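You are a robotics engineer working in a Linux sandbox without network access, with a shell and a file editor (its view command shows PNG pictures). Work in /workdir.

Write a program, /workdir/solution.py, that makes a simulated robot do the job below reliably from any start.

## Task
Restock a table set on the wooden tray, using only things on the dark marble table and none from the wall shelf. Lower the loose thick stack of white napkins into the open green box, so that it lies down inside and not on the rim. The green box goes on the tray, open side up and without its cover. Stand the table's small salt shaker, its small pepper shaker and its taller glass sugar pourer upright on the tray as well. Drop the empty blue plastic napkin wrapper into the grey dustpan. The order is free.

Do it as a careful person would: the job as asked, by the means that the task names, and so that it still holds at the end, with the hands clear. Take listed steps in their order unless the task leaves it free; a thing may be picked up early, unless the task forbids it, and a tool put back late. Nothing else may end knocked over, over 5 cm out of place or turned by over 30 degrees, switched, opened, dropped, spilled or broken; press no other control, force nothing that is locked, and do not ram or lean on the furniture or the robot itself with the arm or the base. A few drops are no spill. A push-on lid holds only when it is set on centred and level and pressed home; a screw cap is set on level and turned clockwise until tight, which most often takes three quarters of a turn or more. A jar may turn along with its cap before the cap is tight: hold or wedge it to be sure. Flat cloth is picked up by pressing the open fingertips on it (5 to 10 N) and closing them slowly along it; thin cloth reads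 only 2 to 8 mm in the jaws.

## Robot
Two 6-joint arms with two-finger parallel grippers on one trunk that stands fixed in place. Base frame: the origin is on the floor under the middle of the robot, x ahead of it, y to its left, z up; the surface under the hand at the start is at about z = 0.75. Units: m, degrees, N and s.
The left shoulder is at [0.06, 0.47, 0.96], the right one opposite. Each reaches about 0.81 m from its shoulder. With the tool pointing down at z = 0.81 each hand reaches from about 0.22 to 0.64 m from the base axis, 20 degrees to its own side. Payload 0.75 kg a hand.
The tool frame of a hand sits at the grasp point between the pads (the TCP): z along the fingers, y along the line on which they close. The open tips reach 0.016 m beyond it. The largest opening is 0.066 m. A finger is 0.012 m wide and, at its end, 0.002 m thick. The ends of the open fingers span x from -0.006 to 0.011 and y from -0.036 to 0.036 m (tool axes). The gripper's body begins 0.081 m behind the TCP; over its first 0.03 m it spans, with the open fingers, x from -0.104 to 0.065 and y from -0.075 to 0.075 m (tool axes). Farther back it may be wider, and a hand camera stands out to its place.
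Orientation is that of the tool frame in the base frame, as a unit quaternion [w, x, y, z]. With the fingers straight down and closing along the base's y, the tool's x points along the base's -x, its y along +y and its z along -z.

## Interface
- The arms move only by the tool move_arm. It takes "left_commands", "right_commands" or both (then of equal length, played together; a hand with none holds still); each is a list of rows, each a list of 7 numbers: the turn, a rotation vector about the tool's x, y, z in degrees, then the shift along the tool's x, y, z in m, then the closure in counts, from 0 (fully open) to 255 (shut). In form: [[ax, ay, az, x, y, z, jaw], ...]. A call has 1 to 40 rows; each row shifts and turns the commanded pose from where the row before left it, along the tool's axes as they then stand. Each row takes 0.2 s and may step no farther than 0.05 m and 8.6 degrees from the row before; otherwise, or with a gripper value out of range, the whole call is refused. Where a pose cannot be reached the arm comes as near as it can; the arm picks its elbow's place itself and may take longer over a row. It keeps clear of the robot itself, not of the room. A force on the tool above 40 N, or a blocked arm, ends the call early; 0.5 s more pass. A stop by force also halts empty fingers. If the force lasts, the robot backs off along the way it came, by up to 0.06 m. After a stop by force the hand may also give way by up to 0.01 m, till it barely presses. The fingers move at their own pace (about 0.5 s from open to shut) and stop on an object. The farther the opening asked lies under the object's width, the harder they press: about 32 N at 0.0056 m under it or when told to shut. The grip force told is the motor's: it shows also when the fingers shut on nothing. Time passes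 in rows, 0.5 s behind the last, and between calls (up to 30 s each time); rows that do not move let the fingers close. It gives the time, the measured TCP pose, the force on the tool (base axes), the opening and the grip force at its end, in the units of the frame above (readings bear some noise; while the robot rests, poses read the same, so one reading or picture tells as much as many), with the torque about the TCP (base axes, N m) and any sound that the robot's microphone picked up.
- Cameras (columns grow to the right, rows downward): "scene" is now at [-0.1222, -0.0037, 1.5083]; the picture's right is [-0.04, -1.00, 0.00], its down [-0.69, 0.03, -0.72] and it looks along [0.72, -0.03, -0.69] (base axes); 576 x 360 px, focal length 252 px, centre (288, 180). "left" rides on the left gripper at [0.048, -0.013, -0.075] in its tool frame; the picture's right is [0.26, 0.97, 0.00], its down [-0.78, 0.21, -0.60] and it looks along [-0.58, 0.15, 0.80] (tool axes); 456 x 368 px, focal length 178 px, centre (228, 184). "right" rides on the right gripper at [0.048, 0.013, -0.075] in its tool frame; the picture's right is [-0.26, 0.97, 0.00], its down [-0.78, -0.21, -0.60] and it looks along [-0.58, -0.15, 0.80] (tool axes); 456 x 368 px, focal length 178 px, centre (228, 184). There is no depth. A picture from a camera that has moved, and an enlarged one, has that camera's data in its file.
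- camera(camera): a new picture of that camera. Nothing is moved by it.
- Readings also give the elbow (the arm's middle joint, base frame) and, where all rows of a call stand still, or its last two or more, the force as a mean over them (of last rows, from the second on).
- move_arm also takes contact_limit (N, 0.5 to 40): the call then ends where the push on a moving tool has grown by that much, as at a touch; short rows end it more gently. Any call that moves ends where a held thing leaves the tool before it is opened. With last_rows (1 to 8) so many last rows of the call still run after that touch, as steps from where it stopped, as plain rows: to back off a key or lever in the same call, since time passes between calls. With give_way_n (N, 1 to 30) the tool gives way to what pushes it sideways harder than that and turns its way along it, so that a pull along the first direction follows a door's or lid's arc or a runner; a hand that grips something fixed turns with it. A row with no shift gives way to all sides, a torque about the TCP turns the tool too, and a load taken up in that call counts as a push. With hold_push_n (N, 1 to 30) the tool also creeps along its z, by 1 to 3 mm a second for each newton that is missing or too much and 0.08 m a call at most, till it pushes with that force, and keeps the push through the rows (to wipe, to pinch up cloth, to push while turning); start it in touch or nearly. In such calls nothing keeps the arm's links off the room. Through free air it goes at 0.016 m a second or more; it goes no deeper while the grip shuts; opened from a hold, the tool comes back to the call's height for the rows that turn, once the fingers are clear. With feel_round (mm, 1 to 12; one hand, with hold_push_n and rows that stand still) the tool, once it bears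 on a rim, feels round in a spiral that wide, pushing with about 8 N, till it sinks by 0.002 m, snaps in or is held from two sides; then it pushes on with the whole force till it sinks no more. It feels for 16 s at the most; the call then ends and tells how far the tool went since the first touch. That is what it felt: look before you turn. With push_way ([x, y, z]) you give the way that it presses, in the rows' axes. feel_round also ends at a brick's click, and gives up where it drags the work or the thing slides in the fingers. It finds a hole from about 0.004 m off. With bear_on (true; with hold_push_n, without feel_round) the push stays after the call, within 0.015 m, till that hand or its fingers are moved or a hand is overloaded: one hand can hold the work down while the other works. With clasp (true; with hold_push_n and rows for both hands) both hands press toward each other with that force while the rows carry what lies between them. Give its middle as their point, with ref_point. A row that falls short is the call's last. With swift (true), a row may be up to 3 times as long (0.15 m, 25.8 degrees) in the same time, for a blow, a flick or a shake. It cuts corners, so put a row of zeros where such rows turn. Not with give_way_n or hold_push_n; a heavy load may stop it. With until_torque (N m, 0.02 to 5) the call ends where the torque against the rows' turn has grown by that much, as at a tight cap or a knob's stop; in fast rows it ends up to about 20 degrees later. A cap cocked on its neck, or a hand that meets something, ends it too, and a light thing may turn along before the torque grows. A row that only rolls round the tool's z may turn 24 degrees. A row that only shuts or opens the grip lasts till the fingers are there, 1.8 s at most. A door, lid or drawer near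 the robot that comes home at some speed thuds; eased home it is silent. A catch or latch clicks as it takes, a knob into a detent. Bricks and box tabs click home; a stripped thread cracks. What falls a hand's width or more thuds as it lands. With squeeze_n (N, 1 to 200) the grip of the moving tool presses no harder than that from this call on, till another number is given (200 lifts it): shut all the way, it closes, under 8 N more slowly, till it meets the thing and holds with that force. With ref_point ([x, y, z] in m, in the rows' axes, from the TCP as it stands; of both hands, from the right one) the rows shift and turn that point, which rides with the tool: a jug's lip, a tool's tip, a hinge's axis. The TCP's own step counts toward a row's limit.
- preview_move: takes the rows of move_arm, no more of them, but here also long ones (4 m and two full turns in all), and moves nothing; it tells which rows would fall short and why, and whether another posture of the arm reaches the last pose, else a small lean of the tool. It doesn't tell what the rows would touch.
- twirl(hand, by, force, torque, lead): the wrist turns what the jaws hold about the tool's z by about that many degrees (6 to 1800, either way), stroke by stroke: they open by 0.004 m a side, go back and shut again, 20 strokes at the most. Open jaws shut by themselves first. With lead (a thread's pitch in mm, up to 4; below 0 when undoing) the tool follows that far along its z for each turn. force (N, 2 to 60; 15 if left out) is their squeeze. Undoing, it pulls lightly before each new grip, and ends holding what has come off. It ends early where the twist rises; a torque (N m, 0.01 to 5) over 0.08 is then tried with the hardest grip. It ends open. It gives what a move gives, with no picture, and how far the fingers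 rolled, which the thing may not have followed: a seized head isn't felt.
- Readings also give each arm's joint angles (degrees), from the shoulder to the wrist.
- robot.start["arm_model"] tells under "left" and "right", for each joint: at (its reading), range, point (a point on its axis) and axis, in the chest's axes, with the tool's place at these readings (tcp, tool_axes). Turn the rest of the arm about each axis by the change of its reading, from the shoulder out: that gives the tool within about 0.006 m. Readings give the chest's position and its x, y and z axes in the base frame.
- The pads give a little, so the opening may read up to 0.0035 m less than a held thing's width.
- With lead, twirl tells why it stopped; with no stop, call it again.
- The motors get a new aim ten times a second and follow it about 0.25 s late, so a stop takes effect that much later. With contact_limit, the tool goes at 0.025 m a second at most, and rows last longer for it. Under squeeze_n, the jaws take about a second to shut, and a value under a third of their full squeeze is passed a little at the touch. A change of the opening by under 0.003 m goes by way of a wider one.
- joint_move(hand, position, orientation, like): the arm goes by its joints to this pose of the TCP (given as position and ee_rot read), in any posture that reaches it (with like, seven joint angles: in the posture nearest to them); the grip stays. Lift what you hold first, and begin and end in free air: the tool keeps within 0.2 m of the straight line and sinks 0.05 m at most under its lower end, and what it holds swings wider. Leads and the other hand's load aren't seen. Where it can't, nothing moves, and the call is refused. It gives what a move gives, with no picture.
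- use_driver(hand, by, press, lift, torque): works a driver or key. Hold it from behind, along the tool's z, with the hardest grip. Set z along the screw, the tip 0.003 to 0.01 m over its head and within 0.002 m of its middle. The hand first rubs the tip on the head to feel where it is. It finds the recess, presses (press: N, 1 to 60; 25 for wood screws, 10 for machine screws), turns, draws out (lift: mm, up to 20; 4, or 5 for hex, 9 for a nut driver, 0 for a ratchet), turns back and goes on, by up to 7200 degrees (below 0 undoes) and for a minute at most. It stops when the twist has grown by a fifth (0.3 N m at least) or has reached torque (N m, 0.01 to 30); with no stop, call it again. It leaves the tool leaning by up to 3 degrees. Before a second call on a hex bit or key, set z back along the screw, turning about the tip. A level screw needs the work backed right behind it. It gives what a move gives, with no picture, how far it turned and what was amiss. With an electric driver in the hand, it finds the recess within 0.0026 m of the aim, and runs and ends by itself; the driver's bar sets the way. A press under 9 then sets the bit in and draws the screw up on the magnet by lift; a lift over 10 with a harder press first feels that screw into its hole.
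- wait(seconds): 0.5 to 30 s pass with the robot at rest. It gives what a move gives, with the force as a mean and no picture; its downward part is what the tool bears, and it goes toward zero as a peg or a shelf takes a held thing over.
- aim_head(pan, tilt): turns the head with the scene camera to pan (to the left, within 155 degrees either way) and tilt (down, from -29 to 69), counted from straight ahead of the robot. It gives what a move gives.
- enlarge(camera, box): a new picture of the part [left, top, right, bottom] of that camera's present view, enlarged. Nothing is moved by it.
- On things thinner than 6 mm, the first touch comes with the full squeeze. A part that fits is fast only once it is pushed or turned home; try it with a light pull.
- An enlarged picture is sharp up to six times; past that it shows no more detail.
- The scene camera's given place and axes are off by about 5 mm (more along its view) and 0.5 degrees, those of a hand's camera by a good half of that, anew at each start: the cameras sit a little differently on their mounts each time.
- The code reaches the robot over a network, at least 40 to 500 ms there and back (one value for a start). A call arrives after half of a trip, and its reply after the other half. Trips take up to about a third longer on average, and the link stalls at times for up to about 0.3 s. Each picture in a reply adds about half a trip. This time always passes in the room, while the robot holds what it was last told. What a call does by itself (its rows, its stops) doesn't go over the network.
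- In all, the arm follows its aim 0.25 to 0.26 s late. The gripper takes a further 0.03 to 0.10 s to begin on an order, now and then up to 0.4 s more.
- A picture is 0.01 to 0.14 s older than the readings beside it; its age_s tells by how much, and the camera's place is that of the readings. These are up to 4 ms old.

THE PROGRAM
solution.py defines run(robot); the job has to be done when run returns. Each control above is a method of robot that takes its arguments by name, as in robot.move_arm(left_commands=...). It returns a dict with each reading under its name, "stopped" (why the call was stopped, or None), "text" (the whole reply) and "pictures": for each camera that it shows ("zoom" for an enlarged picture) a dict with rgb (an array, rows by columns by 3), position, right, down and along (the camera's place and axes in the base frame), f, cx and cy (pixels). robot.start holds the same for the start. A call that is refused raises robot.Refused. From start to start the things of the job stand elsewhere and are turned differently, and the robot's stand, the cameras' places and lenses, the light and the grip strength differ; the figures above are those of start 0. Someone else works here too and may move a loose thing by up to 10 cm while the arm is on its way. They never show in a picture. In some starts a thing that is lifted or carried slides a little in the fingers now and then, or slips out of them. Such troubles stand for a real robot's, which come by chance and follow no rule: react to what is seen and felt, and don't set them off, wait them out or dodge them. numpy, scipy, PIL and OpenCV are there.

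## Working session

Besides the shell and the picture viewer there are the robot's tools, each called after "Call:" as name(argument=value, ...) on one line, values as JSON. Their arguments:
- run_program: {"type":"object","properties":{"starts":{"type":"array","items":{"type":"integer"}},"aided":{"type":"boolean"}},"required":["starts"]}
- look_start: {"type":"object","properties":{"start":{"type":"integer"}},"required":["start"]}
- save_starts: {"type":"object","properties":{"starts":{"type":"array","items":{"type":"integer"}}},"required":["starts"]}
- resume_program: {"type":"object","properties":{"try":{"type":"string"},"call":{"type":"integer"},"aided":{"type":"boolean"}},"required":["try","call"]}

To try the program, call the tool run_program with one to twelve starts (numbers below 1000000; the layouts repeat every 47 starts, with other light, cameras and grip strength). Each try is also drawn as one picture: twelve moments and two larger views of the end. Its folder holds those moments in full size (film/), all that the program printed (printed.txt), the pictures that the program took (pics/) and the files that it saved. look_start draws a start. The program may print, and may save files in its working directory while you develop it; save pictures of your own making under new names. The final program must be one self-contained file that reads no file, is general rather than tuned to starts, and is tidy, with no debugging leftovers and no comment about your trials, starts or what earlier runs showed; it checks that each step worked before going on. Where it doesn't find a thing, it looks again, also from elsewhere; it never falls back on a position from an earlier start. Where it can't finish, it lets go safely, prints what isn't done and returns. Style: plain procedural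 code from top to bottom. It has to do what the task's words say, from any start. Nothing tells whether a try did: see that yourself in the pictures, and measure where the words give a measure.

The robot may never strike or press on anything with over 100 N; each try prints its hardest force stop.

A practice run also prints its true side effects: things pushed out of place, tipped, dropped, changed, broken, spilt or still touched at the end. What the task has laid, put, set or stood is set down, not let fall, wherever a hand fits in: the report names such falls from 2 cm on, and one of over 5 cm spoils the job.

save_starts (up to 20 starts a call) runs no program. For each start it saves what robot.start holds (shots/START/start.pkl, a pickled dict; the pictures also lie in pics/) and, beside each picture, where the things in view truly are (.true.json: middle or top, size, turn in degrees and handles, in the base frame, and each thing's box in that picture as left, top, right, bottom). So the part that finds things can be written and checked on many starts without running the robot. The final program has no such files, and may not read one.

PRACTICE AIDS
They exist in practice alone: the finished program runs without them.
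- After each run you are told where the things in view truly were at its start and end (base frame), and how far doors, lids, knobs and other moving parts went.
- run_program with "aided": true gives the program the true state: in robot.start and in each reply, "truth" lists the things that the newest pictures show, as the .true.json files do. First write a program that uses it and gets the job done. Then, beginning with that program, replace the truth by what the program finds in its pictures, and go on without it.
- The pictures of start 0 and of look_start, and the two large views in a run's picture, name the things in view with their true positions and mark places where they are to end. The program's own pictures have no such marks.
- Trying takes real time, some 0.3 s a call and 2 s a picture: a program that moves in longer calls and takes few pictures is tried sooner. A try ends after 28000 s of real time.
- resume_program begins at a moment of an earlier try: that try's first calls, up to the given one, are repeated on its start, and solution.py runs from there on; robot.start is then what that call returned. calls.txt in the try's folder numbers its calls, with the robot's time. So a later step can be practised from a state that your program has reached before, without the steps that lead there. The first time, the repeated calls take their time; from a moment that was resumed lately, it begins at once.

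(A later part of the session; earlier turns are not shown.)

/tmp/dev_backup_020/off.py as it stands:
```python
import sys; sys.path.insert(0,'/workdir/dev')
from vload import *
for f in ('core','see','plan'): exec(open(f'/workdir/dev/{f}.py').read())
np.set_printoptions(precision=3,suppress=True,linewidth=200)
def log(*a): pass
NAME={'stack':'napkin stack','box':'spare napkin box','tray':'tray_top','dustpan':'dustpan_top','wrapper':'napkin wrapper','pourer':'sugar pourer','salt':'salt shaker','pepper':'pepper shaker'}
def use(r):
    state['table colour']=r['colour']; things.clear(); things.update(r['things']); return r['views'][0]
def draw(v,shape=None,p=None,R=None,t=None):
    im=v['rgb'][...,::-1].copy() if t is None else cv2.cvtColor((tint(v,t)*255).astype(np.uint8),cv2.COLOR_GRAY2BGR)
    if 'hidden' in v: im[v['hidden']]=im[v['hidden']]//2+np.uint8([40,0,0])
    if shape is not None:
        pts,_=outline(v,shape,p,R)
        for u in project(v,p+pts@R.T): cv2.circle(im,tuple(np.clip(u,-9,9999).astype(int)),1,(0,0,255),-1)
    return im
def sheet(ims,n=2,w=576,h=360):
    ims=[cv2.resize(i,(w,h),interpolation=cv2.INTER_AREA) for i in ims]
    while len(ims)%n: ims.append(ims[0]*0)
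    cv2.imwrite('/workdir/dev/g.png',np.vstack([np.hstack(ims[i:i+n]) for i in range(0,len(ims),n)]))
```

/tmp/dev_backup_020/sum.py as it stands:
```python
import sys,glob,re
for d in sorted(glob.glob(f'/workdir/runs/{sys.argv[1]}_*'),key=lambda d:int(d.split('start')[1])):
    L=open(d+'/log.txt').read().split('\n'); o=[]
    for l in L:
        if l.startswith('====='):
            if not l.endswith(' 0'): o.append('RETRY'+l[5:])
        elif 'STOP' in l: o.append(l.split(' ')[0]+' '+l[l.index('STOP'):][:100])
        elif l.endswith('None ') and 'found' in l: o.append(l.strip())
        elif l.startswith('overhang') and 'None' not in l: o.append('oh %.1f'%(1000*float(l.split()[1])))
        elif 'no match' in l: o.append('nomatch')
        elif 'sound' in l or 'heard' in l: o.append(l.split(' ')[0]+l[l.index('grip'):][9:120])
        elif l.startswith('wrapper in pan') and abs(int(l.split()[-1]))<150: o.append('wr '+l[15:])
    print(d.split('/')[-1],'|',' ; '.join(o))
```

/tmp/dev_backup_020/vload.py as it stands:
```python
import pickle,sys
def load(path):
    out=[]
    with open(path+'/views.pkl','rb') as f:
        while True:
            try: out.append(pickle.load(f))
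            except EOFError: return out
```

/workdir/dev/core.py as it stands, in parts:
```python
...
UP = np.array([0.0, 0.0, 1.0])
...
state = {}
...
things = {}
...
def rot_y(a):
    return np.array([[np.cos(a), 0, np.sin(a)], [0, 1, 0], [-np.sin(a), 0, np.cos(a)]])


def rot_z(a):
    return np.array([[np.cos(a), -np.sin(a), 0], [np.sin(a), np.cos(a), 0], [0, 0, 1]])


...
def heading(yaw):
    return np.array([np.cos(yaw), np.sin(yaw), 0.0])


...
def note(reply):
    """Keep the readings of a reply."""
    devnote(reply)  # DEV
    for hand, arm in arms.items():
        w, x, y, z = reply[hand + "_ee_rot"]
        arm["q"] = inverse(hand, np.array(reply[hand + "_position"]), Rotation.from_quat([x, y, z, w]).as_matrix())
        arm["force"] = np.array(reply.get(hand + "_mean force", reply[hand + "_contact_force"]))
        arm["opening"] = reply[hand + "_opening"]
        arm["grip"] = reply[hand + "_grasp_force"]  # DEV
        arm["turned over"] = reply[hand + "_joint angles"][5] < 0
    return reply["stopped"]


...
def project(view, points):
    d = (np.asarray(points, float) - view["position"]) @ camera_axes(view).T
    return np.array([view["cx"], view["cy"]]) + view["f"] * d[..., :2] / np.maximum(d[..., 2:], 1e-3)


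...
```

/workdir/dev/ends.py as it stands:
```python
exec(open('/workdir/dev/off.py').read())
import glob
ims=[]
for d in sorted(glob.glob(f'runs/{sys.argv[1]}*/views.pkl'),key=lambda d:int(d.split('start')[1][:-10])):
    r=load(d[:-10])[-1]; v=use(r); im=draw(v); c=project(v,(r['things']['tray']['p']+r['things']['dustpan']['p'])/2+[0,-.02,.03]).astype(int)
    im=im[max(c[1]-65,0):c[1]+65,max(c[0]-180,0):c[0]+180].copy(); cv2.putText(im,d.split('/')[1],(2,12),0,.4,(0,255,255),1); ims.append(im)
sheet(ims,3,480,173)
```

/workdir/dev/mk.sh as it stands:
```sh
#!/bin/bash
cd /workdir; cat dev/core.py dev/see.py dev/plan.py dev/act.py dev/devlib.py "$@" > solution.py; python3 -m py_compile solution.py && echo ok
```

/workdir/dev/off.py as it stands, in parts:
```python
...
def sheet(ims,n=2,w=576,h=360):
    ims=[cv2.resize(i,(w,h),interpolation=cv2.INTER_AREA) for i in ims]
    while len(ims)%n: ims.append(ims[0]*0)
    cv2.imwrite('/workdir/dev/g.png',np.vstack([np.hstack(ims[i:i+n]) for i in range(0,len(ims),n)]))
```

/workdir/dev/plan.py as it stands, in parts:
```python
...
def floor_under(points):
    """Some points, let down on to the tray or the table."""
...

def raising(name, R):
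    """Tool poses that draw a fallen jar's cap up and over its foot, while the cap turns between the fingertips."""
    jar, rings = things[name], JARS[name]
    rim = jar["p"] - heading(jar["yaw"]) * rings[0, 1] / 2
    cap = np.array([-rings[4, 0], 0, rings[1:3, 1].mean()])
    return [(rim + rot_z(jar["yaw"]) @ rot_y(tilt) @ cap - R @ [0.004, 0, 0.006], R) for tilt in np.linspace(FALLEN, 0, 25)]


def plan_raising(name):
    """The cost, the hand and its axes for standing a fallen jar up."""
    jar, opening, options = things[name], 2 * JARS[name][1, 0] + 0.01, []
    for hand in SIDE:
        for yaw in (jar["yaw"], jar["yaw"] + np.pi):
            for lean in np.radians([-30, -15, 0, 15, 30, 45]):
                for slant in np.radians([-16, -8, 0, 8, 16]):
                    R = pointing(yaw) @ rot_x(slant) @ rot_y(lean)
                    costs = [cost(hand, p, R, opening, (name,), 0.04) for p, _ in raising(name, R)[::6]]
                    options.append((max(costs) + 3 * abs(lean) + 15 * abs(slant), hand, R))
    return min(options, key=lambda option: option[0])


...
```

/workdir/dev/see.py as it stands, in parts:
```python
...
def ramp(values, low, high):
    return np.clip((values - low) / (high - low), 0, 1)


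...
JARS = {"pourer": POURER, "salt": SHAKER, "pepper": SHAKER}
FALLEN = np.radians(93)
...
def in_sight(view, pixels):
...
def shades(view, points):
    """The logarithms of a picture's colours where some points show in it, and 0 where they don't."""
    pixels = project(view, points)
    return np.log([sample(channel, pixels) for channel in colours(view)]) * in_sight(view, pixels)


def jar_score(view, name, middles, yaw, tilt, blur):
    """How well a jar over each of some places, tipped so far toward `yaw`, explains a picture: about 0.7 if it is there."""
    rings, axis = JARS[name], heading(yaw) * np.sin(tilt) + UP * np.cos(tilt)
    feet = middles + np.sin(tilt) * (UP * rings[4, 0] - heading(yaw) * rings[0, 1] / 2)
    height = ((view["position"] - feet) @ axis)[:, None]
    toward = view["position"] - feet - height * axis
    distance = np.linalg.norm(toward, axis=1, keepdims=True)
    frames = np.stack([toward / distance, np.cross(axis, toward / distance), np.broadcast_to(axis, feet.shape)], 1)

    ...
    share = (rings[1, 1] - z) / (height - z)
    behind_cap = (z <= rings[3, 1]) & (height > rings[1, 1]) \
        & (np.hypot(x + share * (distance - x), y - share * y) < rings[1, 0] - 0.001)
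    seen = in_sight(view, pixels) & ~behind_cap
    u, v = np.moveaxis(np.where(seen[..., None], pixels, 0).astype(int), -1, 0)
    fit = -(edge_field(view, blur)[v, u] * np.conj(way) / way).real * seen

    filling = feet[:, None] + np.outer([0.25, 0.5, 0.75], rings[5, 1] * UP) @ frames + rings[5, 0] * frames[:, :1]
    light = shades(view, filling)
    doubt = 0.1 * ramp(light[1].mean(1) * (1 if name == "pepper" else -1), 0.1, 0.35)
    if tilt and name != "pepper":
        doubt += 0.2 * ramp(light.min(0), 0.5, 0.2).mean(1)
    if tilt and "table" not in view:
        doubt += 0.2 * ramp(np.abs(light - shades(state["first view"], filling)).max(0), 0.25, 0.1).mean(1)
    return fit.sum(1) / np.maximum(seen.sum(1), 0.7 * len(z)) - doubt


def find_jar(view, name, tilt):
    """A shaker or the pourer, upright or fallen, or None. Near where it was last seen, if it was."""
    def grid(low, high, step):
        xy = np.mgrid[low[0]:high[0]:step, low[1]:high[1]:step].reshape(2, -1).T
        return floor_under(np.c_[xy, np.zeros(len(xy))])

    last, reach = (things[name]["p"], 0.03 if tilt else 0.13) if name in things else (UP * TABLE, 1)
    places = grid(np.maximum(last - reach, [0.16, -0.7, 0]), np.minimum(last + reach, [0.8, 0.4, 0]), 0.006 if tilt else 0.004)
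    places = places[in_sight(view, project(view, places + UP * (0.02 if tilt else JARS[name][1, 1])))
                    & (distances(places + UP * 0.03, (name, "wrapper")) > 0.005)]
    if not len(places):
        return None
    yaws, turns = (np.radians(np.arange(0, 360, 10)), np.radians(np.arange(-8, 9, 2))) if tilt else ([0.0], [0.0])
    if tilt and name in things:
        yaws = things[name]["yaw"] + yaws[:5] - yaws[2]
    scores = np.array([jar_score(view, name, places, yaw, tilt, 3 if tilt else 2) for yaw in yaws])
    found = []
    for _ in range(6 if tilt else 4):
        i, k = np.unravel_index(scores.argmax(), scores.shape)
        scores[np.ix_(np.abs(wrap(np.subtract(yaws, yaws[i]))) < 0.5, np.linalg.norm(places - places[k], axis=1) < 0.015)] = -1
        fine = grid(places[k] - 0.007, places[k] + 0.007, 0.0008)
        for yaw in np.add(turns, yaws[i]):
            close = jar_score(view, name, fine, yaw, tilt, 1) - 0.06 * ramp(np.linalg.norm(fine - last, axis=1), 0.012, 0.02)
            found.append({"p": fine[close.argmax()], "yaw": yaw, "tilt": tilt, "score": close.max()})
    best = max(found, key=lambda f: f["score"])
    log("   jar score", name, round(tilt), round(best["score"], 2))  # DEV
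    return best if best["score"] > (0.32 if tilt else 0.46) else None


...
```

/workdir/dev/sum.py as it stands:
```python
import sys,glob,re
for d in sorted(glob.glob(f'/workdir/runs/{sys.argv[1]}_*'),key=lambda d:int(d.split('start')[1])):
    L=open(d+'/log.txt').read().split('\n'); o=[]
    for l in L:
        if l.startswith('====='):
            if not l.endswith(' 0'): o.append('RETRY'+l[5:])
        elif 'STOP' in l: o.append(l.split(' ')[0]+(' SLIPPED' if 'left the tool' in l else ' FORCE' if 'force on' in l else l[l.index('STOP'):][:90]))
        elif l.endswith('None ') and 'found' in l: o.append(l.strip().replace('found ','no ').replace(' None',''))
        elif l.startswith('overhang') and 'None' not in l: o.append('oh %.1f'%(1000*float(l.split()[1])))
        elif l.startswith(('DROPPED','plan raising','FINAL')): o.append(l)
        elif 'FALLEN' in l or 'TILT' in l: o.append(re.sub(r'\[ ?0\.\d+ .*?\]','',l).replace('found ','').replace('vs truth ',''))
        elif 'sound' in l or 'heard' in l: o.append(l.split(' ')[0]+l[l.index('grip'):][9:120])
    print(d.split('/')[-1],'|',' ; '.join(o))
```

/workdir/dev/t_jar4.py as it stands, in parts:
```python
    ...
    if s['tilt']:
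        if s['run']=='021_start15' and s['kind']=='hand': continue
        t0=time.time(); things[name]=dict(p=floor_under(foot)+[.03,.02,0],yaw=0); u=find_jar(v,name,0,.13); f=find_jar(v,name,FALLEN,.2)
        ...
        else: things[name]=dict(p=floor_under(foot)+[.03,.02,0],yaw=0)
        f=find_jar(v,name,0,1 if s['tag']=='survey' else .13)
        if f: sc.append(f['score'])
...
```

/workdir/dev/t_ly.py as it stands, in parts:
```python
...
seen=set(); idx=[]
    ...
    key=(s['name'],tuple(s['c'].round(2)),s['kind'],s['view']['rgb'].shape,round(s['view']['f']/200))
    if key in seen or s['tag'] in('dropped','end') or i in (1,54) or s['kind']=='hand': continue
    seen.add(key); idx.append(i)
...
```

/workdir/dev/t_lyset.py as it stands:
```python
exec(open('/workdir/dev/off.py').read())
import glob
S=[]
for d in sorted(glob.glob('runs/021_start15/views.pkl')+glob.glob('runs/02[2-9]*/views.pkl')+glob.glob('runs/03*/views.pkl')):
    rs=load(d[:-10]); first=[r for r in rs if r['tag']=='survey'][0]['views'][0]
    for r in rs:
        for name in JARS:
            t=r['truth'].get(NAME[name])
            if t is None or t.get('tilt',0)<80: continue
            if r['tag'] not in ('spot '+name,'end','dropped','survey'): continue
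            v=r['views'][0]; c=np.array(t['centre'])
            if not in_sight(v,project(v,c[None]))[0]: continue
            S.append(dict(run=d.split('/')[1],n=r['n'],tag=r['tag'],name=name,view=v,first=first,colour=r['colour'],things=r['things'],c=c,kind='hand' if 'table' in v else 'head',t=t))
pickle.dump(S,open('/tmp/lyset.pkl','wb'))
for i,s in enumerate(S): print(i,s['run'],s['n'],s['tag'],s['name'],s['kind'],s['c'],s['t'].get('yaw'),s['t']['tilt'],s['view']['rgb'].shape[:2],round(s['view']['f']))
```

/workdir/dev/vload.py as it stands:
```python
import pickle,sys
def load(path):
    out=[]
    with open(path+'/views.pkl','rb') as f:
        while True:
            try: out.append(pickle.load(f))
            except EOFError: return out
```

```bash
cd /workdir; python3 dev/sum.py 027 | cut -c1-2500; python3 dev/ends.py 027
```

```text
027_start16 | DROPPED pourer 0.45 ; RETRY pourer 1 ; DROPPED salt 0.35 ; [89] no salt hand ; [90] no salt head ; [92] salt head  82 s=0.41 [-1.  0.] TILT 93 z 0.769 FALLEN ; [99] salt head  82 s=0.44 [-2.  0.] TILT 93 z 0.769 FALLEN ; RETRY salt 1 ; plan raising salt 12.0 right 82.0 [ 0.036   0.2563 -0.9659] [-0.9903  0.1392  0.    ] ; [101] salt hand  80 s=0.62 [3. 0.] TILT 93 z 0.769 FALLEN ; RETRY salt 2 ; [155] heard: thud ; DROPPED pepper 0.57 ; [161] no pepper hand ; [162] no pepper head ; [164] pepper head  184 s=0.37 [306. 370.] TILT 93 z 0.769 FALLEN ; [171] no pepper head ; [171] pepper head  70 s=0.33 [2. 4.] TILT 93 z 0.769 FALLEN ; RETRY pepper 1 ; plan raising pepper 1.2 right 70.0 [ 0.  0. -1.] [-0.9397  0.342   0.    ] ; [173] no pepper hand ; [174] pepper head  68 s=0.40 [ 2. -1.] TILT 93 z 0.769 FALLEN ; [186] no pepper hand ; [187] pepper head  0 s=0.52 [4. 0.] TILT 180 z 0.794 ; [195] pepper head  0 s=0.51 [ 7.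 -5.] TILT 180 z 0.794 ; RETRY pepper 2 ; [197] pepper hand  0 s=0.46 [-3.  2.] TILT 180 z 0.794 ; [199] no pepper hand ; [200] pepper head  0 s=0.56 [2. 1.] TILT 180 z 0.794 ; [214] no pepper hand ; [215] pepper head  0 s=0.54 [4. 0.] TILT 180 z 0.803 ; FINAL ; [222] pepper head  0 s=0.53 [5. 1.] TILT 180 z 0.803
027_start17 | [35] heard: thud ; DROPPED pourer 0.21 ; RETRY pourer 1 ; DROPPED salt 0.56 ; [91] no salt hand ; [92] no salt head ; [94] salt head  234 s=0.46 [ 7. -7.] TILT 93 z 0.769 FALLEN ; [101] salt head  234 s=0.53 [ 5. -4.] TILT 93 z 0.769 FALLEN ; RETRY salt 1 ; plan raising salt 2.1 right 234.0 [ 0.  0. -1.] [-0.809   0.5878  0.    ] ; [103] salt hand  236 s=0.60 [ 6. -6.] TILT 93 z 0.769 FALLEN ; RETRY salt 2 ; [144] no pepper hand ; DROPPED pepper 0.67 ; [161] no pepper hand ; [162] no pepper head ; [164] pepper head  0 s=0.41 [ 4. -6.] TILT 93 z 0.778 FALLEN ; [171] pepper head  0 s=0.47 [ 4. -6.] TILT 93 z 0.778 FALLEN ; RETRY pepper 1 ; plan raising pepper 15.2 right 0.0 [ 0.2588  0.2662 -0.9285] [0.     0.9613 0.2756] ; [173] pepper hand  -2 s=0.42 [ 5. -7.] TILT 93 z 0.778 FALLEN ; [187] pepper hand  0 s=0.52 [-8. 56.] TILT 93 z 0.778 ; FINAL ; [192] no salt head ; [193] no salt head ; [200] no salt head ; [202] no salt hand ; [204] salt hand  186 s=0.33 [ 23. 326.] FALLEN ; plan raising salt 30.4 right 186.0 [ 0.  0. -1.] [ 0.1045 -0.9945  0.    ] ; [207] no salt head ; [208] no salt head ; [215] no salt head ; [217] salt hand  206 s=0.33 [-93. 128.] FALLEN ; [225] pepper head  0 s=0.66 [-9. 55.] TILT 93 z 0.778 ; [225] no salt head ; [225] no salt head ; RETRY salt 1 ; plan raising salt 31.2 right 206.0 [-0.2326 -0.1135 -0.9659] [ 0.4384 -0.8988  0.    ] ; [227] no salt head ; [228] no salt head ; [235] no salt head ; [237] no salt hand ; [239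] salt hand  188 s=0.35 [ 23. 326.] FALLEN ; [247] pepper head  0 s=0.66 [-9. 56.] TILT 93 z 0.778 ; [247] no salt head ; [247] no salt head ; RETRY salt 2 ; plan raising salt 30.4 right 188.0 [ 0.  0. -1.] [ 0.1392 -0.9903  0.    ] ; [249] no salt head ; [250] no salt head ; [257] no salt head ; [259] salt hand  204 s=0.37 [-93. 127.] FALLEN ; [261] pepper head  0 s=0.64 [-10.  55.] TILT 93 z 0.778 ; FINAL ; [266] no salt head ; [267] no salt head ; [274] no salt head ; [276] no salt hand ; [278] no salt hand ; [280] salt hand  216 s=0.35 [-54. 285.] FALLEN ; plan raising salt 20.8 left 216.0 [-0.0818  0.1126 -0.9903] [-0.5821  0.8011  0.1392] ; [282] no salt hand ; [283] no salt head ; [285] no salt hand ; [286] no salt head ; [289] no salt head ; [296] no salt head ; [298] salt hand  202 s=0.33 [-93. 125.] FALLEN ; [306] pepper head  0 s=0.65 [-10.  56.] TILT 93 z 0.778 ; [306] no salt head ; [306] no salt head ; RETRY salt 1 ; plan raising salt 31.2 right 202.0 [-0.24   -0.097  -0.9659] [ 0.3746
027_start18 | DROPPED pourer 0.52 ; [42] no pourer head ; [44] pourer head  180 s=0.55 [ 8. 11.] TILT 93 z 0.78 FALLEN ; [51] no salt head ; [51] salt head  128 s=0.61 [ 2. 10.] TILT 93 z 0.769 FALLEN ; [51] no pepper head ; [51] no pepper head ; [51] pourer head  182 s=0.57 [ 2. 12.] TILT 93 z 0.78 FALLEN ; RETRY pourer 1 ; plan raising pourer 15.9 right 182.0 [ 0.4997  0.0174 -0.866 ] [-0.0349  0.9994  0.    ] ; [53] pourer hand  180 s=0.75 [ 2. 12.] TILT 93 z 0.78 FALLEN ; [73] salt head  130 s=0.58 [ 2. 10.] TILT 93 z 0.768 FALLEN ; [73] no pepper head ; [73] no pepper head ; RETRY pourer 2 ; [96] salt head  128 s=0.59 [ 1. 11.] TILT 93 z 0.768 FALLEN ; plan raising salt 30.4 left 128.0 [ 0.  0. -1.] [-0.788  -0.6157  0.    ] ; [99] salt head  130 s=0.59 [ 2. 11.] TILT 93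 z 0.768 FALLEN ; [106] salt head  128 s=0.58 [ 2. 10.] TILT 93 z 0.768 FALLEN ; [106] no pepper head ; [106] no pepper head ; RETRY salt 1 ; plan raising salt 30.4 left 128.0 [ 0.  0. -1.] [-0.788  -0.6157  0.    ] ; [108] salt head  128 s=0.60 [ 1. 11.] TILT 93 z 0.768 FALLEN ; [115] salt head  128 s=0.59 [ 2. 11.] TILT 93 z 0.768 FALLEN ; [115] no pepper head ; [115] no pepper head ; RETRY salt 2 ; plan raising salt 30.4 left 128.0 [ 0.  0. -1.] [-0.788  -0.6157  0.    ] ; [117] salt head  130 s=0.59 [ 2. 11.] TILT 93 z 0.768 FALLEN ; [124] salt head  128 s=0.58 [ 2. 10.] TILT 93 z 0.768 FALLEN ; [124] no pepper head ; [124] no pepper head ; RETRY salt 3 ; plan raising salt 30.4 left 128.0 [ 0.  0. -1.] [-0.788  -0.6157  0.    ] ; [126] salt head  128 s=0.60 [ 1. 11.] TILT 93 z 0.768 FALLEN ; [133] salt head  128 s=0.58 [ 2. 11.] TILT 93 z 0.768 FALLEN ; [133] no pepper head ; [133] no pepper head ; RETRY salt 4 ; plan raising salt 30.4 left 128.0 [ 0.  0. -1.] [-0.788  -0.6157  0.    ] ; [135] salt head  130 s=0.59 [ 2. 11.] TILT 93 z 0.768 FALLEN ; [137] no pepper head ; [138] pepper head  -4 s=0.44 [342.   4.] TILT 93 z 0.769 FALLEN ; plan raising pepper 30.4 left -4.0 [ 0.  0. -1.] [0.0698 0.9976 0.    ] ; [140] pepper head  0 s=0.35 [346.   2.] TILT 93 z 0.769 FALLEN ; [147] salt head  128 s=0.58 [ 2. 10.] TILT 93 z 0.768 FALLEN ; [147] no pepper head ; [147] no pepper head ; RETRY pepper 1 ; plan raising pepper 30.4 left 7.951386703658792e-16 [ 0.  0. -1.] [-0.  1.  0.] ; [149] pepper head  0 s=0.35 [335.   3.] TILT 93 z 0.769 FALLEN ; [156] salt head  130 s=0.58 [ 2. 10.] TILT 93 z 0.768 FALLEN ; [156] no pepper head ; [156] no pepper head ; RETRY pepper 2 ; plan raising pepp
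027_start20 | DROPPED pourer 0.58 ; [43] no pourer head ; [45] pourer head  178 s=0.56 [1. 8.] TILT 93 z 0.781 FALLEN ; [52] pourer head  180 s=0.64 [-6.  8.] TILT 93 z 0.781 FALLEN ; RETRY pourer 1 ; plan raising pourer 4.9 right 180.0 [-0.5    0.    -0.866] [0. 1. 0.] ; [54] pourer hand  180 s=0.52 [-8.  9.] TILT 93 z 0.781 FALLEN ; [66] no pourer hand ; RETRY pourer 2 ; [109] SLIPPED ; DROPPED salt 0.75 ; [116] no salt hand ; [117] no salt head ; [119] salt head  152 s=0.38 [ 436. -281.] FALLEN ; [126] no salt head ; RETRY salt 1 ; [150] no pepper hand ; DROPPED pepper 0.88 ; RETRY pepper 1 ; FINAL
```

View /workdir/runs/027_start16/film.png

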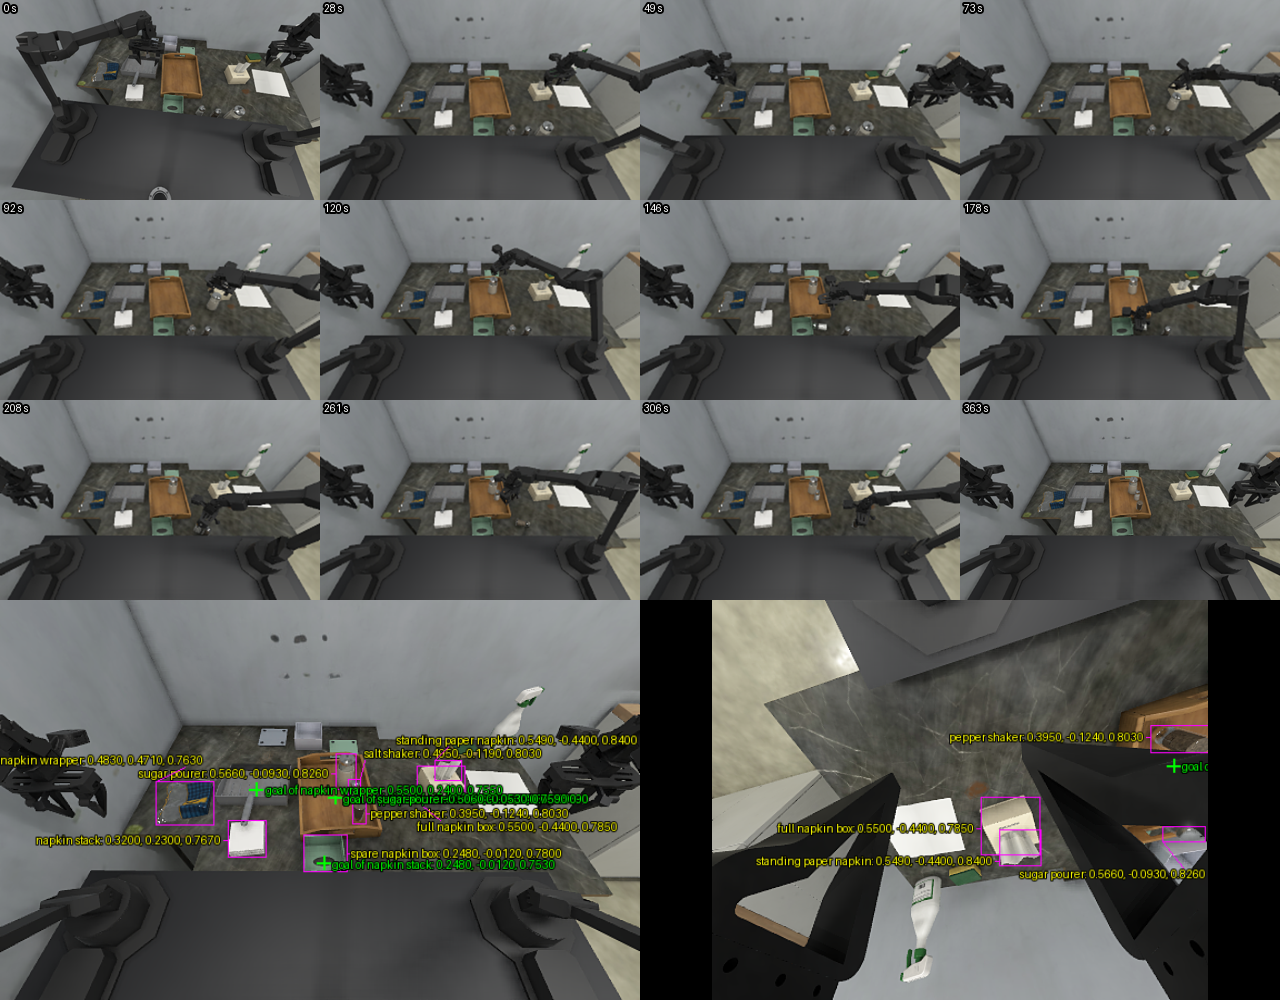

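```bash
cd /workdir; sed -i "s/t.get('tilt',0)<80: continue/not 80<t.get('tilt',0)<100: continue/" dev/t_lyset.py; python3 dev/t_lyset.py > /tmp/ly.txt; cat > /tmp/a.py <<'E'
exec(open('/workdir/dev/off.py').read())
S=pickle.load(open('/tmp/lyset.pkl','rb')); ims=[]; seen=set()
for i,s in enumerate(S):
    if not s['run'].startswith('027'): continue
    key=(s['name'],tuple(s['c'].round(2)),s['kind'])
    if key in seen and s['tag']!='survey' or s['tag'] in('dropped',): continue
    seen.add(key)
    v=s['view']; c=project(v,s['c']); r=0.08*v['f']/np.linalg.norm(s['c']-v['position'])
    k=110/r; im=cv2.warpAffine(v['rgb'][...,::-1],np.array([[k,0,120-k*c[0]],[0,k,110-k*c[1]]]),(240,220),flags=cv2.INTER_CUBIC)
    cv2.putText(im,f"{i} {s['run'][-2:]} {s['name']} {s['kind']} f{v['f']:.0f}",(2,12),0,.4,(0,255,255),1); ims.append(im)
sheet(ims,6,240,220); print(len(ims))
E
python3 /tmp/a.py
```

```text
16
```

View /workdir/dev/g.png

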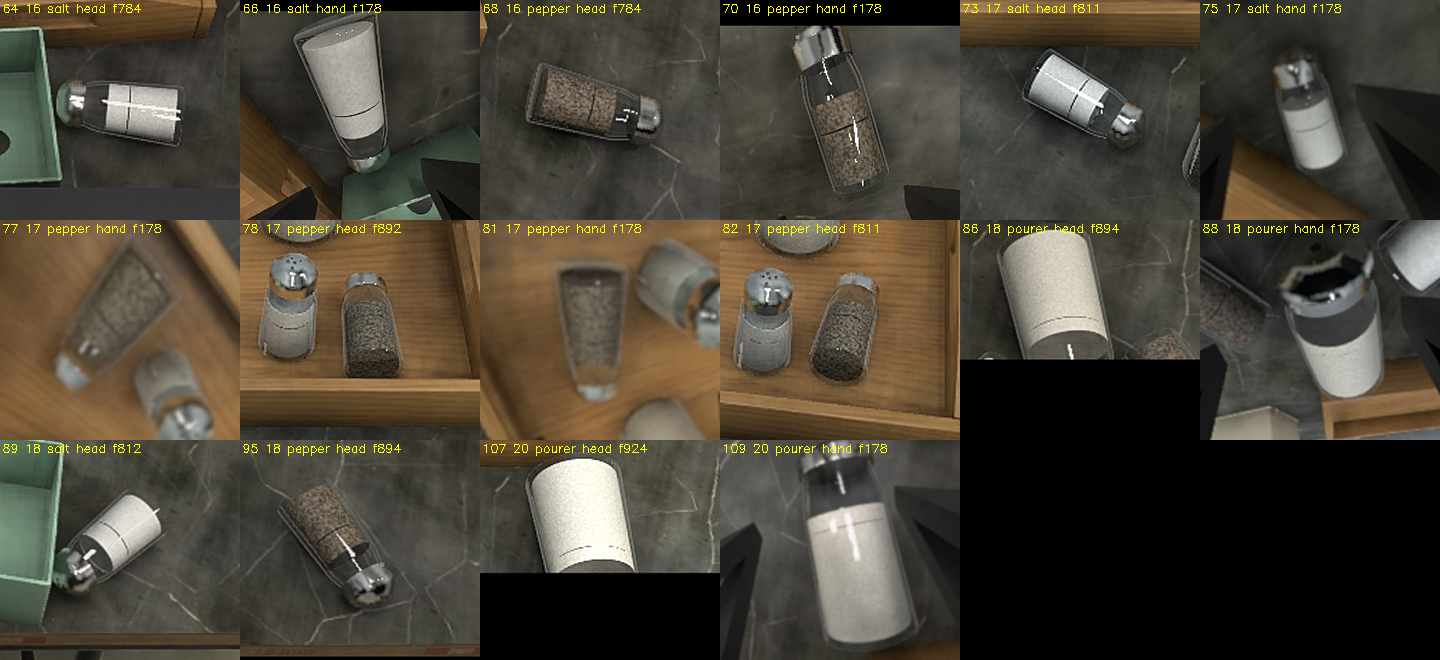

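```bash
cd /workdir; cat > /tmp/a.py <<'E'
exec(open('/workdir/dev/off.py').read())
def pts(view,name,f):
    rings=JARS[name]; yaw,tilt=f['yaw'],f.get('tilt',0); axis=heading(yaw)*np.sin(tilt)+UP*np.cos(tilt)
    foot=f['p']+np.sin(tilt)*(UP*rings[4,0]-heading(yaw)*rings[0,1]/2)
    t=view['position']-foot; t-=axis*(t@axis); t/=np.linalg.norm(t); s=np.cross(axis,t)
    fill=np.array([foot+axis*h*rings[5,1]+rings[5,0]*(t*np.cos(a)+s*np.sin(a)) for h in(.25,.5,.75) for a in(-.4,0,.4)])
    return fill
S=pickle.load(open('/tmp/jarset.pkl','rb')); R={}
for s in S:
    if s['tag']=='end' or s['tilt']: continue
    v=s['view']; state['table colour']=s['colour']; name=s['name']; f=s['things'].get(name)
    things.clear(); things.update(s['things']); things[name]=dict(p=floor_under(s['c']),yaw=0)
    if name=='pourer': continue
    f=find_jar(v,name,0)
    if f and np.linalg.norm((f['p']-s['c'])[:2])<.02:
        P=pts(v,name,f)
        if in_sight(v,project(v,P)).all():
            l=shades(v,P); R.setdefault((name,s['kind'],'tray' if f['p'][2]>.755 else 'table'),[]).append([np.median(l[0]-l[2]),np.median(l[1]),np.median(l[2])])
    for k in [k for k in v if k in('colours','light') or isinstance(k,tuple)]: v.pop(k)
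for k in sorted(R): print(k,len(R[k]),'r/b',np.percentile(np.array(R[k])[:,0],[0,10,50,90,100]).round(2),'g',np.percentile(np.array(R[k])[:,1],[0,10,50,90,100]).round(2),'b',np.percentile(np.array(R[k])[:,2],[0,10,50,90,100]).round(2))
S=pickle.load(open('/tmp/lyset.pkl','rb'))
for i,yaw in((68,255),(70,255),(77,0),(78,0),(81,-15),(82,-15),(95,215),(31,176),(33,176),(36,190),(40,190)):
    s=S[i]; v=s['view']; state['table colour']=s['colour']; things.clear(); things.update(s['things']); things['pepper']=dict(p=floor_under(s['c']),yaw=np.radians(yaw),tilt=FALLEN); state['first view']=dict(s['first'])
    out=[]; log=lambda *a:out.append(a[-1]); f=find_jar(v,'pepper',FALLEN) or things['pepper']; l=shades(v,pts(v,'pepper',f))
    print(i,s['kind'],float(out[0]),((f['p']-s['c'])[:2]*1000).round(),round(np.degrees(f['yaw'])),'r/b',(l[0]-l[2]).round(2),'g',np.median(l[1]).round(2))
E
python3 /tmp/a.py
```

```text
('pepper', 'hand', 'table') 35 r/b [-0.24 -0.13 -0.05  0.16  0.29] g [-0.57 -0.46 -0.01  0.19  0.27] b [-0.65 -0.54  0.06  0.26  0.31]
('pepper', 'hand', 'tray') 16 r/b [-0.08 -0.05 -0.01  0.1   0.3 ] g [-0.6  -0.22  0.03  0.18  0.23] b [-0.73 -0.29  0.06  0.21  0.28]
('pepper', 'head', 'table') 29 r/b [0.14 0.15 0.18 0.19 0.2 ] g [-0.76 -0.64 -0.5  -0.43 -0.4 ] b [-0.87 -0.74 -0.58 -0.5  -0.48]
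('pepper', 'head', 'tray') 8 r/b [0.29 0.3  0.33 0.34 0.34] g [-0.55 -0.54 -0.4  -0.36 -0.34] b [-0.73 -0.7  -0.56 -0.5  -0.49]
('salt', 'hand', 'table') 35 r/b [-0.22 -0.15 -0.08 -0.01  0.01] g [0.11 0.2  0.27 0.45 0.59] b [0.19 0.24 0.32 0.52 0.66]
('salt', 'hand', 'tray') 16 r/b [-0.05 -0.04 -0.01  0.06  0.09] g [0.03 0.24 0.33 0.48 0.65] b [0.   0.25 0.37 0.51 0.69]
('salt', 'head', 'table') 32 r/b [-0.09 -0.08 -0.07 -0.05 -0.04] g [0.13 0.21 0.31 0.41 0.41] b [0.17 0.27 0.36 0.46 0.47]
('salt', 'head', 'tray') 4 r/b [0.03 0.04 0.05 0.06 0.07] g [0.3  0.36 0.51 0.53 0.53] b [0.31 0.37 0.5  0.54 0.55]
68 head 0.29 [0. 0.] 255 r/b [0.11 0.12 0.14 0.1  0.11 0.17 0.12 0.11 0.17] g 0.33
70 hand 0.31 [0. 0.] 255 r/b [ 0.    0.    0.01  0.01 -0.06 -0.03  0.    0.03 -0.06] g 0.32
77 hand 0.31 [0. 0.] 0 r/b [0.11 0.14 0.14 0.13 0.13 0.14 0.13 0.12 0.14] g 0.23
78 head 0.47 [ 7. -7.] 0 r/b [0.13 0.14 0.13 0.14 0.1  0.15 0.13 0.1  0.12] g 0.12
81 hand 0.49 [ 6. -6.] -15 r/b [0.05 0.08 0.1  0.06 0.08 0.09 0.05 0.07 0.09] g 0.15
82 head 0.49 [ 6. -7.] -17 r/b [0.14 0.12 0.14 0.11 0.17 0.16 0.1  0.12 0.13] g 0.17
95 head 0.33 [ 1. 11.] 201 r/b [0.14 0.08 0.14 0.14 0.1  0.1  0.13 0.08 0.14] g 0.2
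31 head 0.6 [-2.  9.] 178 r/b [0.15 0.11 0.11 0.15 0.13 0.11 0.15 0.14 0.13] g 0.06
33 hand 0.44 [-5.  9.] 182 r/b [0.09 0.08 0.11 0.13 0.09 0.08 0.1  0.08 0.09] g 0.06
36 hand 0.67 [-5.  9.] 188 r/b [0.06 0.02 0.05 0.04 0.04 0.04 0.07 0.04 0.02] g 0.09
40 head 0.57 [-2.  9.] 190 r/b [0.15 0.13 0.14 0.12 0.12 0.15 0.18 0.15 0.16] g 0.14
```

```bash
cd /workdir; awk '/plan raising pepper/{c++} c==1' runs/027_start17/log.txt | head -24 | cut -c1-150; grep "found tray" runs/027_start17/log.txt | awk 'NR%3==0' | head -8 | cut -c1-90;  echo; grep "found tray" runs/027_start20/log.txt | awk 'NR%2==0'| head -8 | cut -c1-90; awk '/plan raising pourer/{c++} c==1' runs/027_start20/log.txt | head -18 | cut -c1-150
```

```text
plan raising pepper 15.2 right 0.0 [ 0.2588  0.2662 -0.9285] [0.     0.9613 0.2756]
[172] t=285.5 r p=[ 0.4683 -0.1635  0.8511] err=[-1.2  2.1 -5.9] rot=1.0 F=[3. 1. 5.] open=0.0549 grip=0.0 
locate right surprise [ 0.3 -1.8 -0.3] [0.1 0.1 0.2] sd [2.5 5.1 3. ]
   jar score pepper 2 0.42
[173] found pepper hand [ 0.457 -0.143  0.759] -2 s=0.42 vs truth [ 5. -7.] TILT 93 z 0.778 FALLEN
[174] t=288.4 r p=[ 0.4815 -0.1601  0.8186] err=[ 0.6 -3.4 -1.2] rot=0.2 F=[-14.  -9.   3.] open=0.0549 grip=0.0 
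[175] t=289.2 r p=[ 0.4813 -0.1568  0.8185] err=[ 0.4 -0.1 -1.4] rot=0.2 F=[-11.  -9.   3.] open=0.0549 grip=0.1 
[176] t=291.6 r p=[ 0.4921 -0.1446  0.7853] err=[0.9 1.3 2.7] rot=0.2 F=[-15. -11.  10.] open=0.0549 grip=0.0 
[177] t=295.9 r p=[ 0.4927 -0.1423  0.7829] jaws F=[-6. -4.  5.] open=0.0334 grip=4.4 
[179] t=302.2 r p=[ 0.3968 -0.1423  0.8412] err=[1.  0.4 2.2] rot=0.5 F=[15. 11. -4.] open=0.0328 grip=2.6 
[180] t=303.5 r p=[ 0.3932 -0.1427  0.847 ] err=[-2.5 -0.1 -4.1] rot=0.6 F=[  0.   0. -11.] open=0.0328 grip=2.5 
[181] t=304.7 r p=[ 0.3946 -0.1425  0.8435] err=[-1.1  0.1  4.4] rot=0.4 F=[3. 3. 5.] open=0.0328 grip=2.6 
[183] t=308.6 r p=[ 0.3942 -0.1429  0.8428] jaws F=[2. 2. 1.] open=0.0547 grip=0.0 
[184] t=310.8 r p=[ 0.3842 -0.155   0.9281] err=[ 1.9  0.2 -3.1] rot=0.4 F=[ -0.   0. -10.] open=0.0547 grip=0.0 
locate right surprise [-2.2 -1.8  0.7] [ 0.4 -0.3  0.4] sd [5.2 4.4 4.9]
[186] found tray head [ 0.474 -0.049  0.75 ] -8 s=0.88 vs truth [ 8. -8.] -0.5
locate right surprise [-2.4 -1.7 -0.1] [ 0.3 -0.4  0.5] sd [5.  4.1 4.7]
   jar score pepper 0 0.52
[187] found pepper hand [ 0.407 -0.076  0.759] 0 s=0.52 vs truth [-8. 56.] TILT 93 z 0.778
[188] t=317.5 r p=[ 0.2158 -0.4909  1.0589] err=[-4.2 -0.9 -1.1] rot=1.8 F=[ 2.  0. -8.] open=0.066 grip=0.0 
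FINAL
[189] found tray head [ 0.474 -0.049  0.75 ] -8 s=0.88 vs truth [ 8. -8.] -0.4
   jar score pourer 0 0.67
[190] found pourer head [ 0.529 -0.111  0.759] 0 s=0.67 vs truth [ 6. -8.]
[40] found tray head [ 0.518 -0.048  0.75 ] -0 s=0.94 vs truth [ 8. -8.] -0.3
[70] found tray head [ 0.518 -0.048  0.75 ] -0 s=0.88 vs truth [ 8. -8.] -0.3
[101] found tray head [ 0.518 -0.048  0.75 ] -0 s=0.91 vs truth [ 8. -8.] -0.3
[134] found tray head [ 0.518 -0.048  0.75 ] -0 s=0.92 vs truth [ 8. -8.] -0.4
[160] found tray head [ 0.518 -0.048  0.75 ] -0 s=0.88 vs truth [ 8. -8.] -0.3
[189] found tray head [ 0.474 -0.049  0.75 ] -8 s=0.88 vs truth [ 8. -8.] -0.4
[225] found tray head [ 0.474 -0.049  0.75 ] -8 s=0.91 vs truth [ 8. -8.] -0.4
[248] found tray head [ 0.474 -0.049  0.75 ] -8 s=0.88 vs truth [ 8. -8.] -0.4

[24] found tray head [ 0.606 -0.081  0.75 ] -0 s=0.94 vs truth [-4.  9.] -0.3
[52] found tray head [ 0.607 -0.081  0.75 ] -0 s=0.92 vs truth [-3.  9.] -0.3
[75] found tray head [ 0.63  -0.077  0.75 ] 5 s=0.87 vs truth [-3.  9.] -0.8
[96] found tray head [ 0.629 -0.077  0.75 ] 5 s=0.92 vs truth [-4.  9.] -0.8
[115] found tray head [ 0.63  -0.077  0.75 ] 5 s=0.92 vs truth [-3.  9.] -0.8
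[139] found tray head [ 0.63  -0.077  0.75 ] 5 s=0.97 vs truth [-3.  9.] -0.8
[149] found tray head [ 0.63  -0.077  0.75 ] 5 s=0.97 vs truth [-3.  9.] -0.8
[176] found tray head [ 0.63  -0.077  0.75 ] 5 s=0.93 vs truth [-3.  9.] -0.8
plan raising pourer 4.9 right 180.0 [-0.5    0.    -0.866] [0. 1. 0.]
[53] t=92.8 r p=[ 0.3642 -0.2606  0.849 ] err=[ 1.3 -5.8 -0.7] rot=0.6 F=[4. 2. 6.] open=0.0659 grip=0.0 
locate right surprise [-0.1 -0.1 -0.3] [ 0.   0.2 -0. ] sd [0.6 0.5 0.3]
   jar score pourer 2 0.52
[54] found pourer hand [ 0.368 -0.254  0.75 ] 180 s=0.52 vs truth [-8.  9.] TILT 93 z 0.781 FALLEN
[55] t=95.5 r p=[ 0.3402 -0.2535  0.815 ] err=[-0.4  0.3 -0.1] rot=0.1 F=[4. 1. 5.] open=0.0659 grip=0.1 
[56] t=97.7 r p=[ 0.3205 -0.2519  0.7813] err=[-0.2  1.9  0.8] rot=0.3 F=[4. 2. 5.] open=0.0659 grip=0.1 
[57] t=101.7 r p=[ 0.3188 -0.2522  0.7794] jaws F=[1. 0. 5.] open=0.053 grip=9.6 
[59] t=107.8 r p=[ 0.4768 -0.2541  0.8772] err=[ 2.6 -0.3  5.5] rot=0.8 F=[-21.  -8.   7.] open=0.053 grip=10.2 
[60] t=108.9 r p=[ 0.4743 -0.253   0.8779] err=[ 0.1  0.8 -5.8] rot=0.6 F=[-2. -1. -3.] open=0.053 grip=10.4 
[61] t=109.9 r p=[ 0.4756 -0.2537  0.8761] err=[1.4 0.1 4.4] rot=0.8 F=[27. 11. 12.] open=0.0531 grip=10.4 
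[63] t=112.9 r p=[ 0.4757 -0.2539  0.876 ] jaws F=[4. 1. 1.] open=0.066 grip=0.0 
[64] t=114.8 r p=[ 0.4932 -0.2561  0.9488] err=[ -5.4  -1.8 -14.3] rot=0.5 F=[-30. -11.  -6.] open=0.066 grip=0.1 
[65] found tray head [ 0.629 -0.077  0.75 ] 5 s=0.88 vs truth [-4.  9.] -0.7
locate right surprise [-1.4 -0.5  0.6] [ 0.1 -0.1 -0. ] sd [0.5 0.3 0.3]
   jar score pourer 0 0.3
[66] found pourer hand None 
   jar score pourer 0 0.72
```

```bash
cd /workdir; cat > dev/ed.py <<'E'
def sub(f,a,b,new):
    s=open(f).read(); i=s.index(a); j=s.index(b,i); open(f,'w').write(s[:i]+new+s[j:])
def rep(f,a,b):
    s=open(f).read(); assert s.count(a)==1,(f,a,s.count(a)); open(f,'w').write(s.replace(a,b))
E
python3 - <<'E'
exec(open('dev/ed.py').read())
sub('dev/plan.py','def raising(','def plan_raising','''def raising(name, R):
    """Tool poses that lift a fallen jar's cap, straight up at first and then over its foot, as it turns in the fingers."""
    jar, rings = things[name], JARS[name]
    arc = np.array([rot_y(tilt) @ [-rings[4, 0], 0, rings[1:3, 1].mean()] for tilt in np.linspace(FALLEN, 0, 25)])
    arc[:, 0] = np.minimum(arc[:, 0] - arc[14, 0], 0) + arc[0, 0] - rings[0, 1] / 2
    return [(p - R @ [0.004, 0, 0.006], R) for p in jar["p"] + arc @ rot_z(jar["yaw"]).T]


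''')
sub('dev/see.py','    light = shades(view, filling)','def find_jar','''    return fit.sum(1) / np.maximum(seen.sum(1), 0.7 * len(z)) - wrong_filling(view, name, filling, tilt)


''')
rep('dev/see.py','def jar_score(view','''def wrong_filling(view, name, points, fallen):
    """How much it speaks against a jar that a picture shows other colours than its filling's at some points."""
    light, by_head = shades(view, points), "table" not in view
    if not fallen:
        off = light[1].mean(1) + 0.25 * by_head if name == "pepper" else -light[1].mean(1)
        return (0.4 if by_head else 0.1) * ramp(off, 0.1, 0.35)
    if name == "pepper":
        right = ramp(light[1], 0.7, 0.5) * (ramp(np.abs(light[0] - light[2] - 0.16), 0.16, 0.1) if by_head else 1)
    else:
        right = ramp(light.min(0), 0.2, 0.5)
    if by_head:
        right = right * ramp(np.abs(light - shades(state["first view"], points)).max(0), 0.06, 0.15)
    return 0.3 * (1 - right.mean(1))


def jar_score(view''')
rep('dev/see.py','''(name, "wrapper")) > 0.005)]''','''(name, "wrapper")) > (0.012 if tilt else 0.005))]''')
rep('dev/see.py','''    return best if best["score"] > (0.32 if tilt else 0.46) else None''','''    return best if best["score"] > (0.32 if tilt and (name in things or "table" not in view) else 0.46) else None''')
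E
sed -i "s/or i in (1,54) or s\['kind'\]=='hand': continue/or i in (1,53,54,58) or s['kind']=='hand': continue/" dev/t_ly.py
OMP_NUM_THREADS=1 timeout 280 python3 dev/t_ly.py | sed 's/np.float[0-9]*//g'
sed -i "s/find_jar(v,name,0,1 if s\['tag'\]=='survey' else .13)/find_jar(v,name,0)/; s/if s\['run'\]=='021_start15' and s\['kind'\]=='hand': continue/continue/" dev/t_jar4.py;  timeout 280 python3 dev/t_jar4.py | sed 's/np.float[0-9]*//g'
```

```text
0 pourer head OK  [-4. -3.] yaw 100 (t 12.0) scores [(0.44), (0.16)] false at None 4s
8 pourer head OK  [ 4. -6.] yaw 92 (t 179.0) scores [(0.41), (0.21)] false at None 4s
9 pourer head OK  [ 7. -6.] yaw 92 (t 179.0) scores [(0.39), (0.19)] false at None 4s
11 pourer head OK  [  7. -10.] yaw 86 (t -178.0) scores [(0.39), (0.2)] false at None 3s
15 salt head OK  [ 6. -7.] yaw 202 (t -63.0) scores [(0.59), (0.22)] false at None 3s
19 pourer head OK  [ 3. 11.] yaw 272 (t -11.0) scores [(0.48), (0.25)] false at None 4s
23 salt head OK  [-5.  9.] yaw 218 (t -53.0) scores [(0.5), (0.24)] false at None 4s
31 pepper head OK  [-3.  9.] yaw 176 (t -95.0) scores [(0.55), (0.23)] false at None 3s
40 pepper head OK  [-2.  9.] yaw 188 (t -68.0) scores [(0.55), (0.13)] false at None 2s
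55 pourer head BAD None yaw None (t -11.0) scores [(0.14), (0.08)] false at None 9s
64 salt head OK  [-2.  0.] yaw 82 (t -128.0) scores [(0.43), (0.28)] false at None 3s
68 pepper head BAD [12. 29.] yaw 74 (t 167.0) scores [(0.38), (0.25)] false at None 3s
73 salt head OK  [ 4. -5.] yaw 236 (t -22.0) scores [(0.46), (0.09)] false at None 3s
78 pepper head OK  [ 7. -7.] yaw 0 (t 89.0) scores [(0.43), (0.21)] false at None 4s
82 pepper head OK  [ 6. -7.] yaw 342 (t 73.0) scores [(0.46), (0.25)] false at None 4s
86 pourer head OK  [ 7. 12.] yaw 180 (t 89.0) scores [(0.59), (0.33)] false at [ 0.6  -0.57] 4s
87 pourer head OK  [ 8. 11.] yaw 180 (t 89.0) scores [(0.55), (0.24)] false at None 3s
89 salt head OK  [ 2. 11.] yaw 128 (t 37.0) scores [(0.53), (0.16)] false at None 3s
95 pepper head OK  [ 1. 11.] yaw 202 (t 109.0) scores [(0.33), (0.28)] false at None 4s
107 pourer head OK  [2. 7.] yaw 178 (t 79.0) scores [(0.53), (0.26)] false at None 3s
019_start5 51 spot pourer pourer hand None | 019_start5 54 spot pourer pourer hand None | 019_start7 87 spot pourer pourer hand None | 019_start7 89 spot pourer pourer hand None | 020_start0 112 spot pepper pepper hand None | 020_start0 115 spot pepper pepper hand None | 020_start4 57 spot pourer pourer hand None | 020_start4 60 spot pourer pourer hand None | 021_start10 113 spot pepper pepper hand None | 021_start10 115 spot pepper pepper hand None | 021_start10 117 spot pepper pepper hand None | 021_start10 119 spot pepper pepper hand None | 021_start10 212 spot pourer pourer hand None | 021_start10 242 spot pepper pepper hand None | 021_start10 245 spot pepper pepper hand None | 021_start10 248 spot pepper pepper hand None | 021_start11 47 spot pourer pourer hand None | 021_start11 77 spot pourer pourer head None | 
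[0.489 0.51  0.538 0.64  0.749]
```

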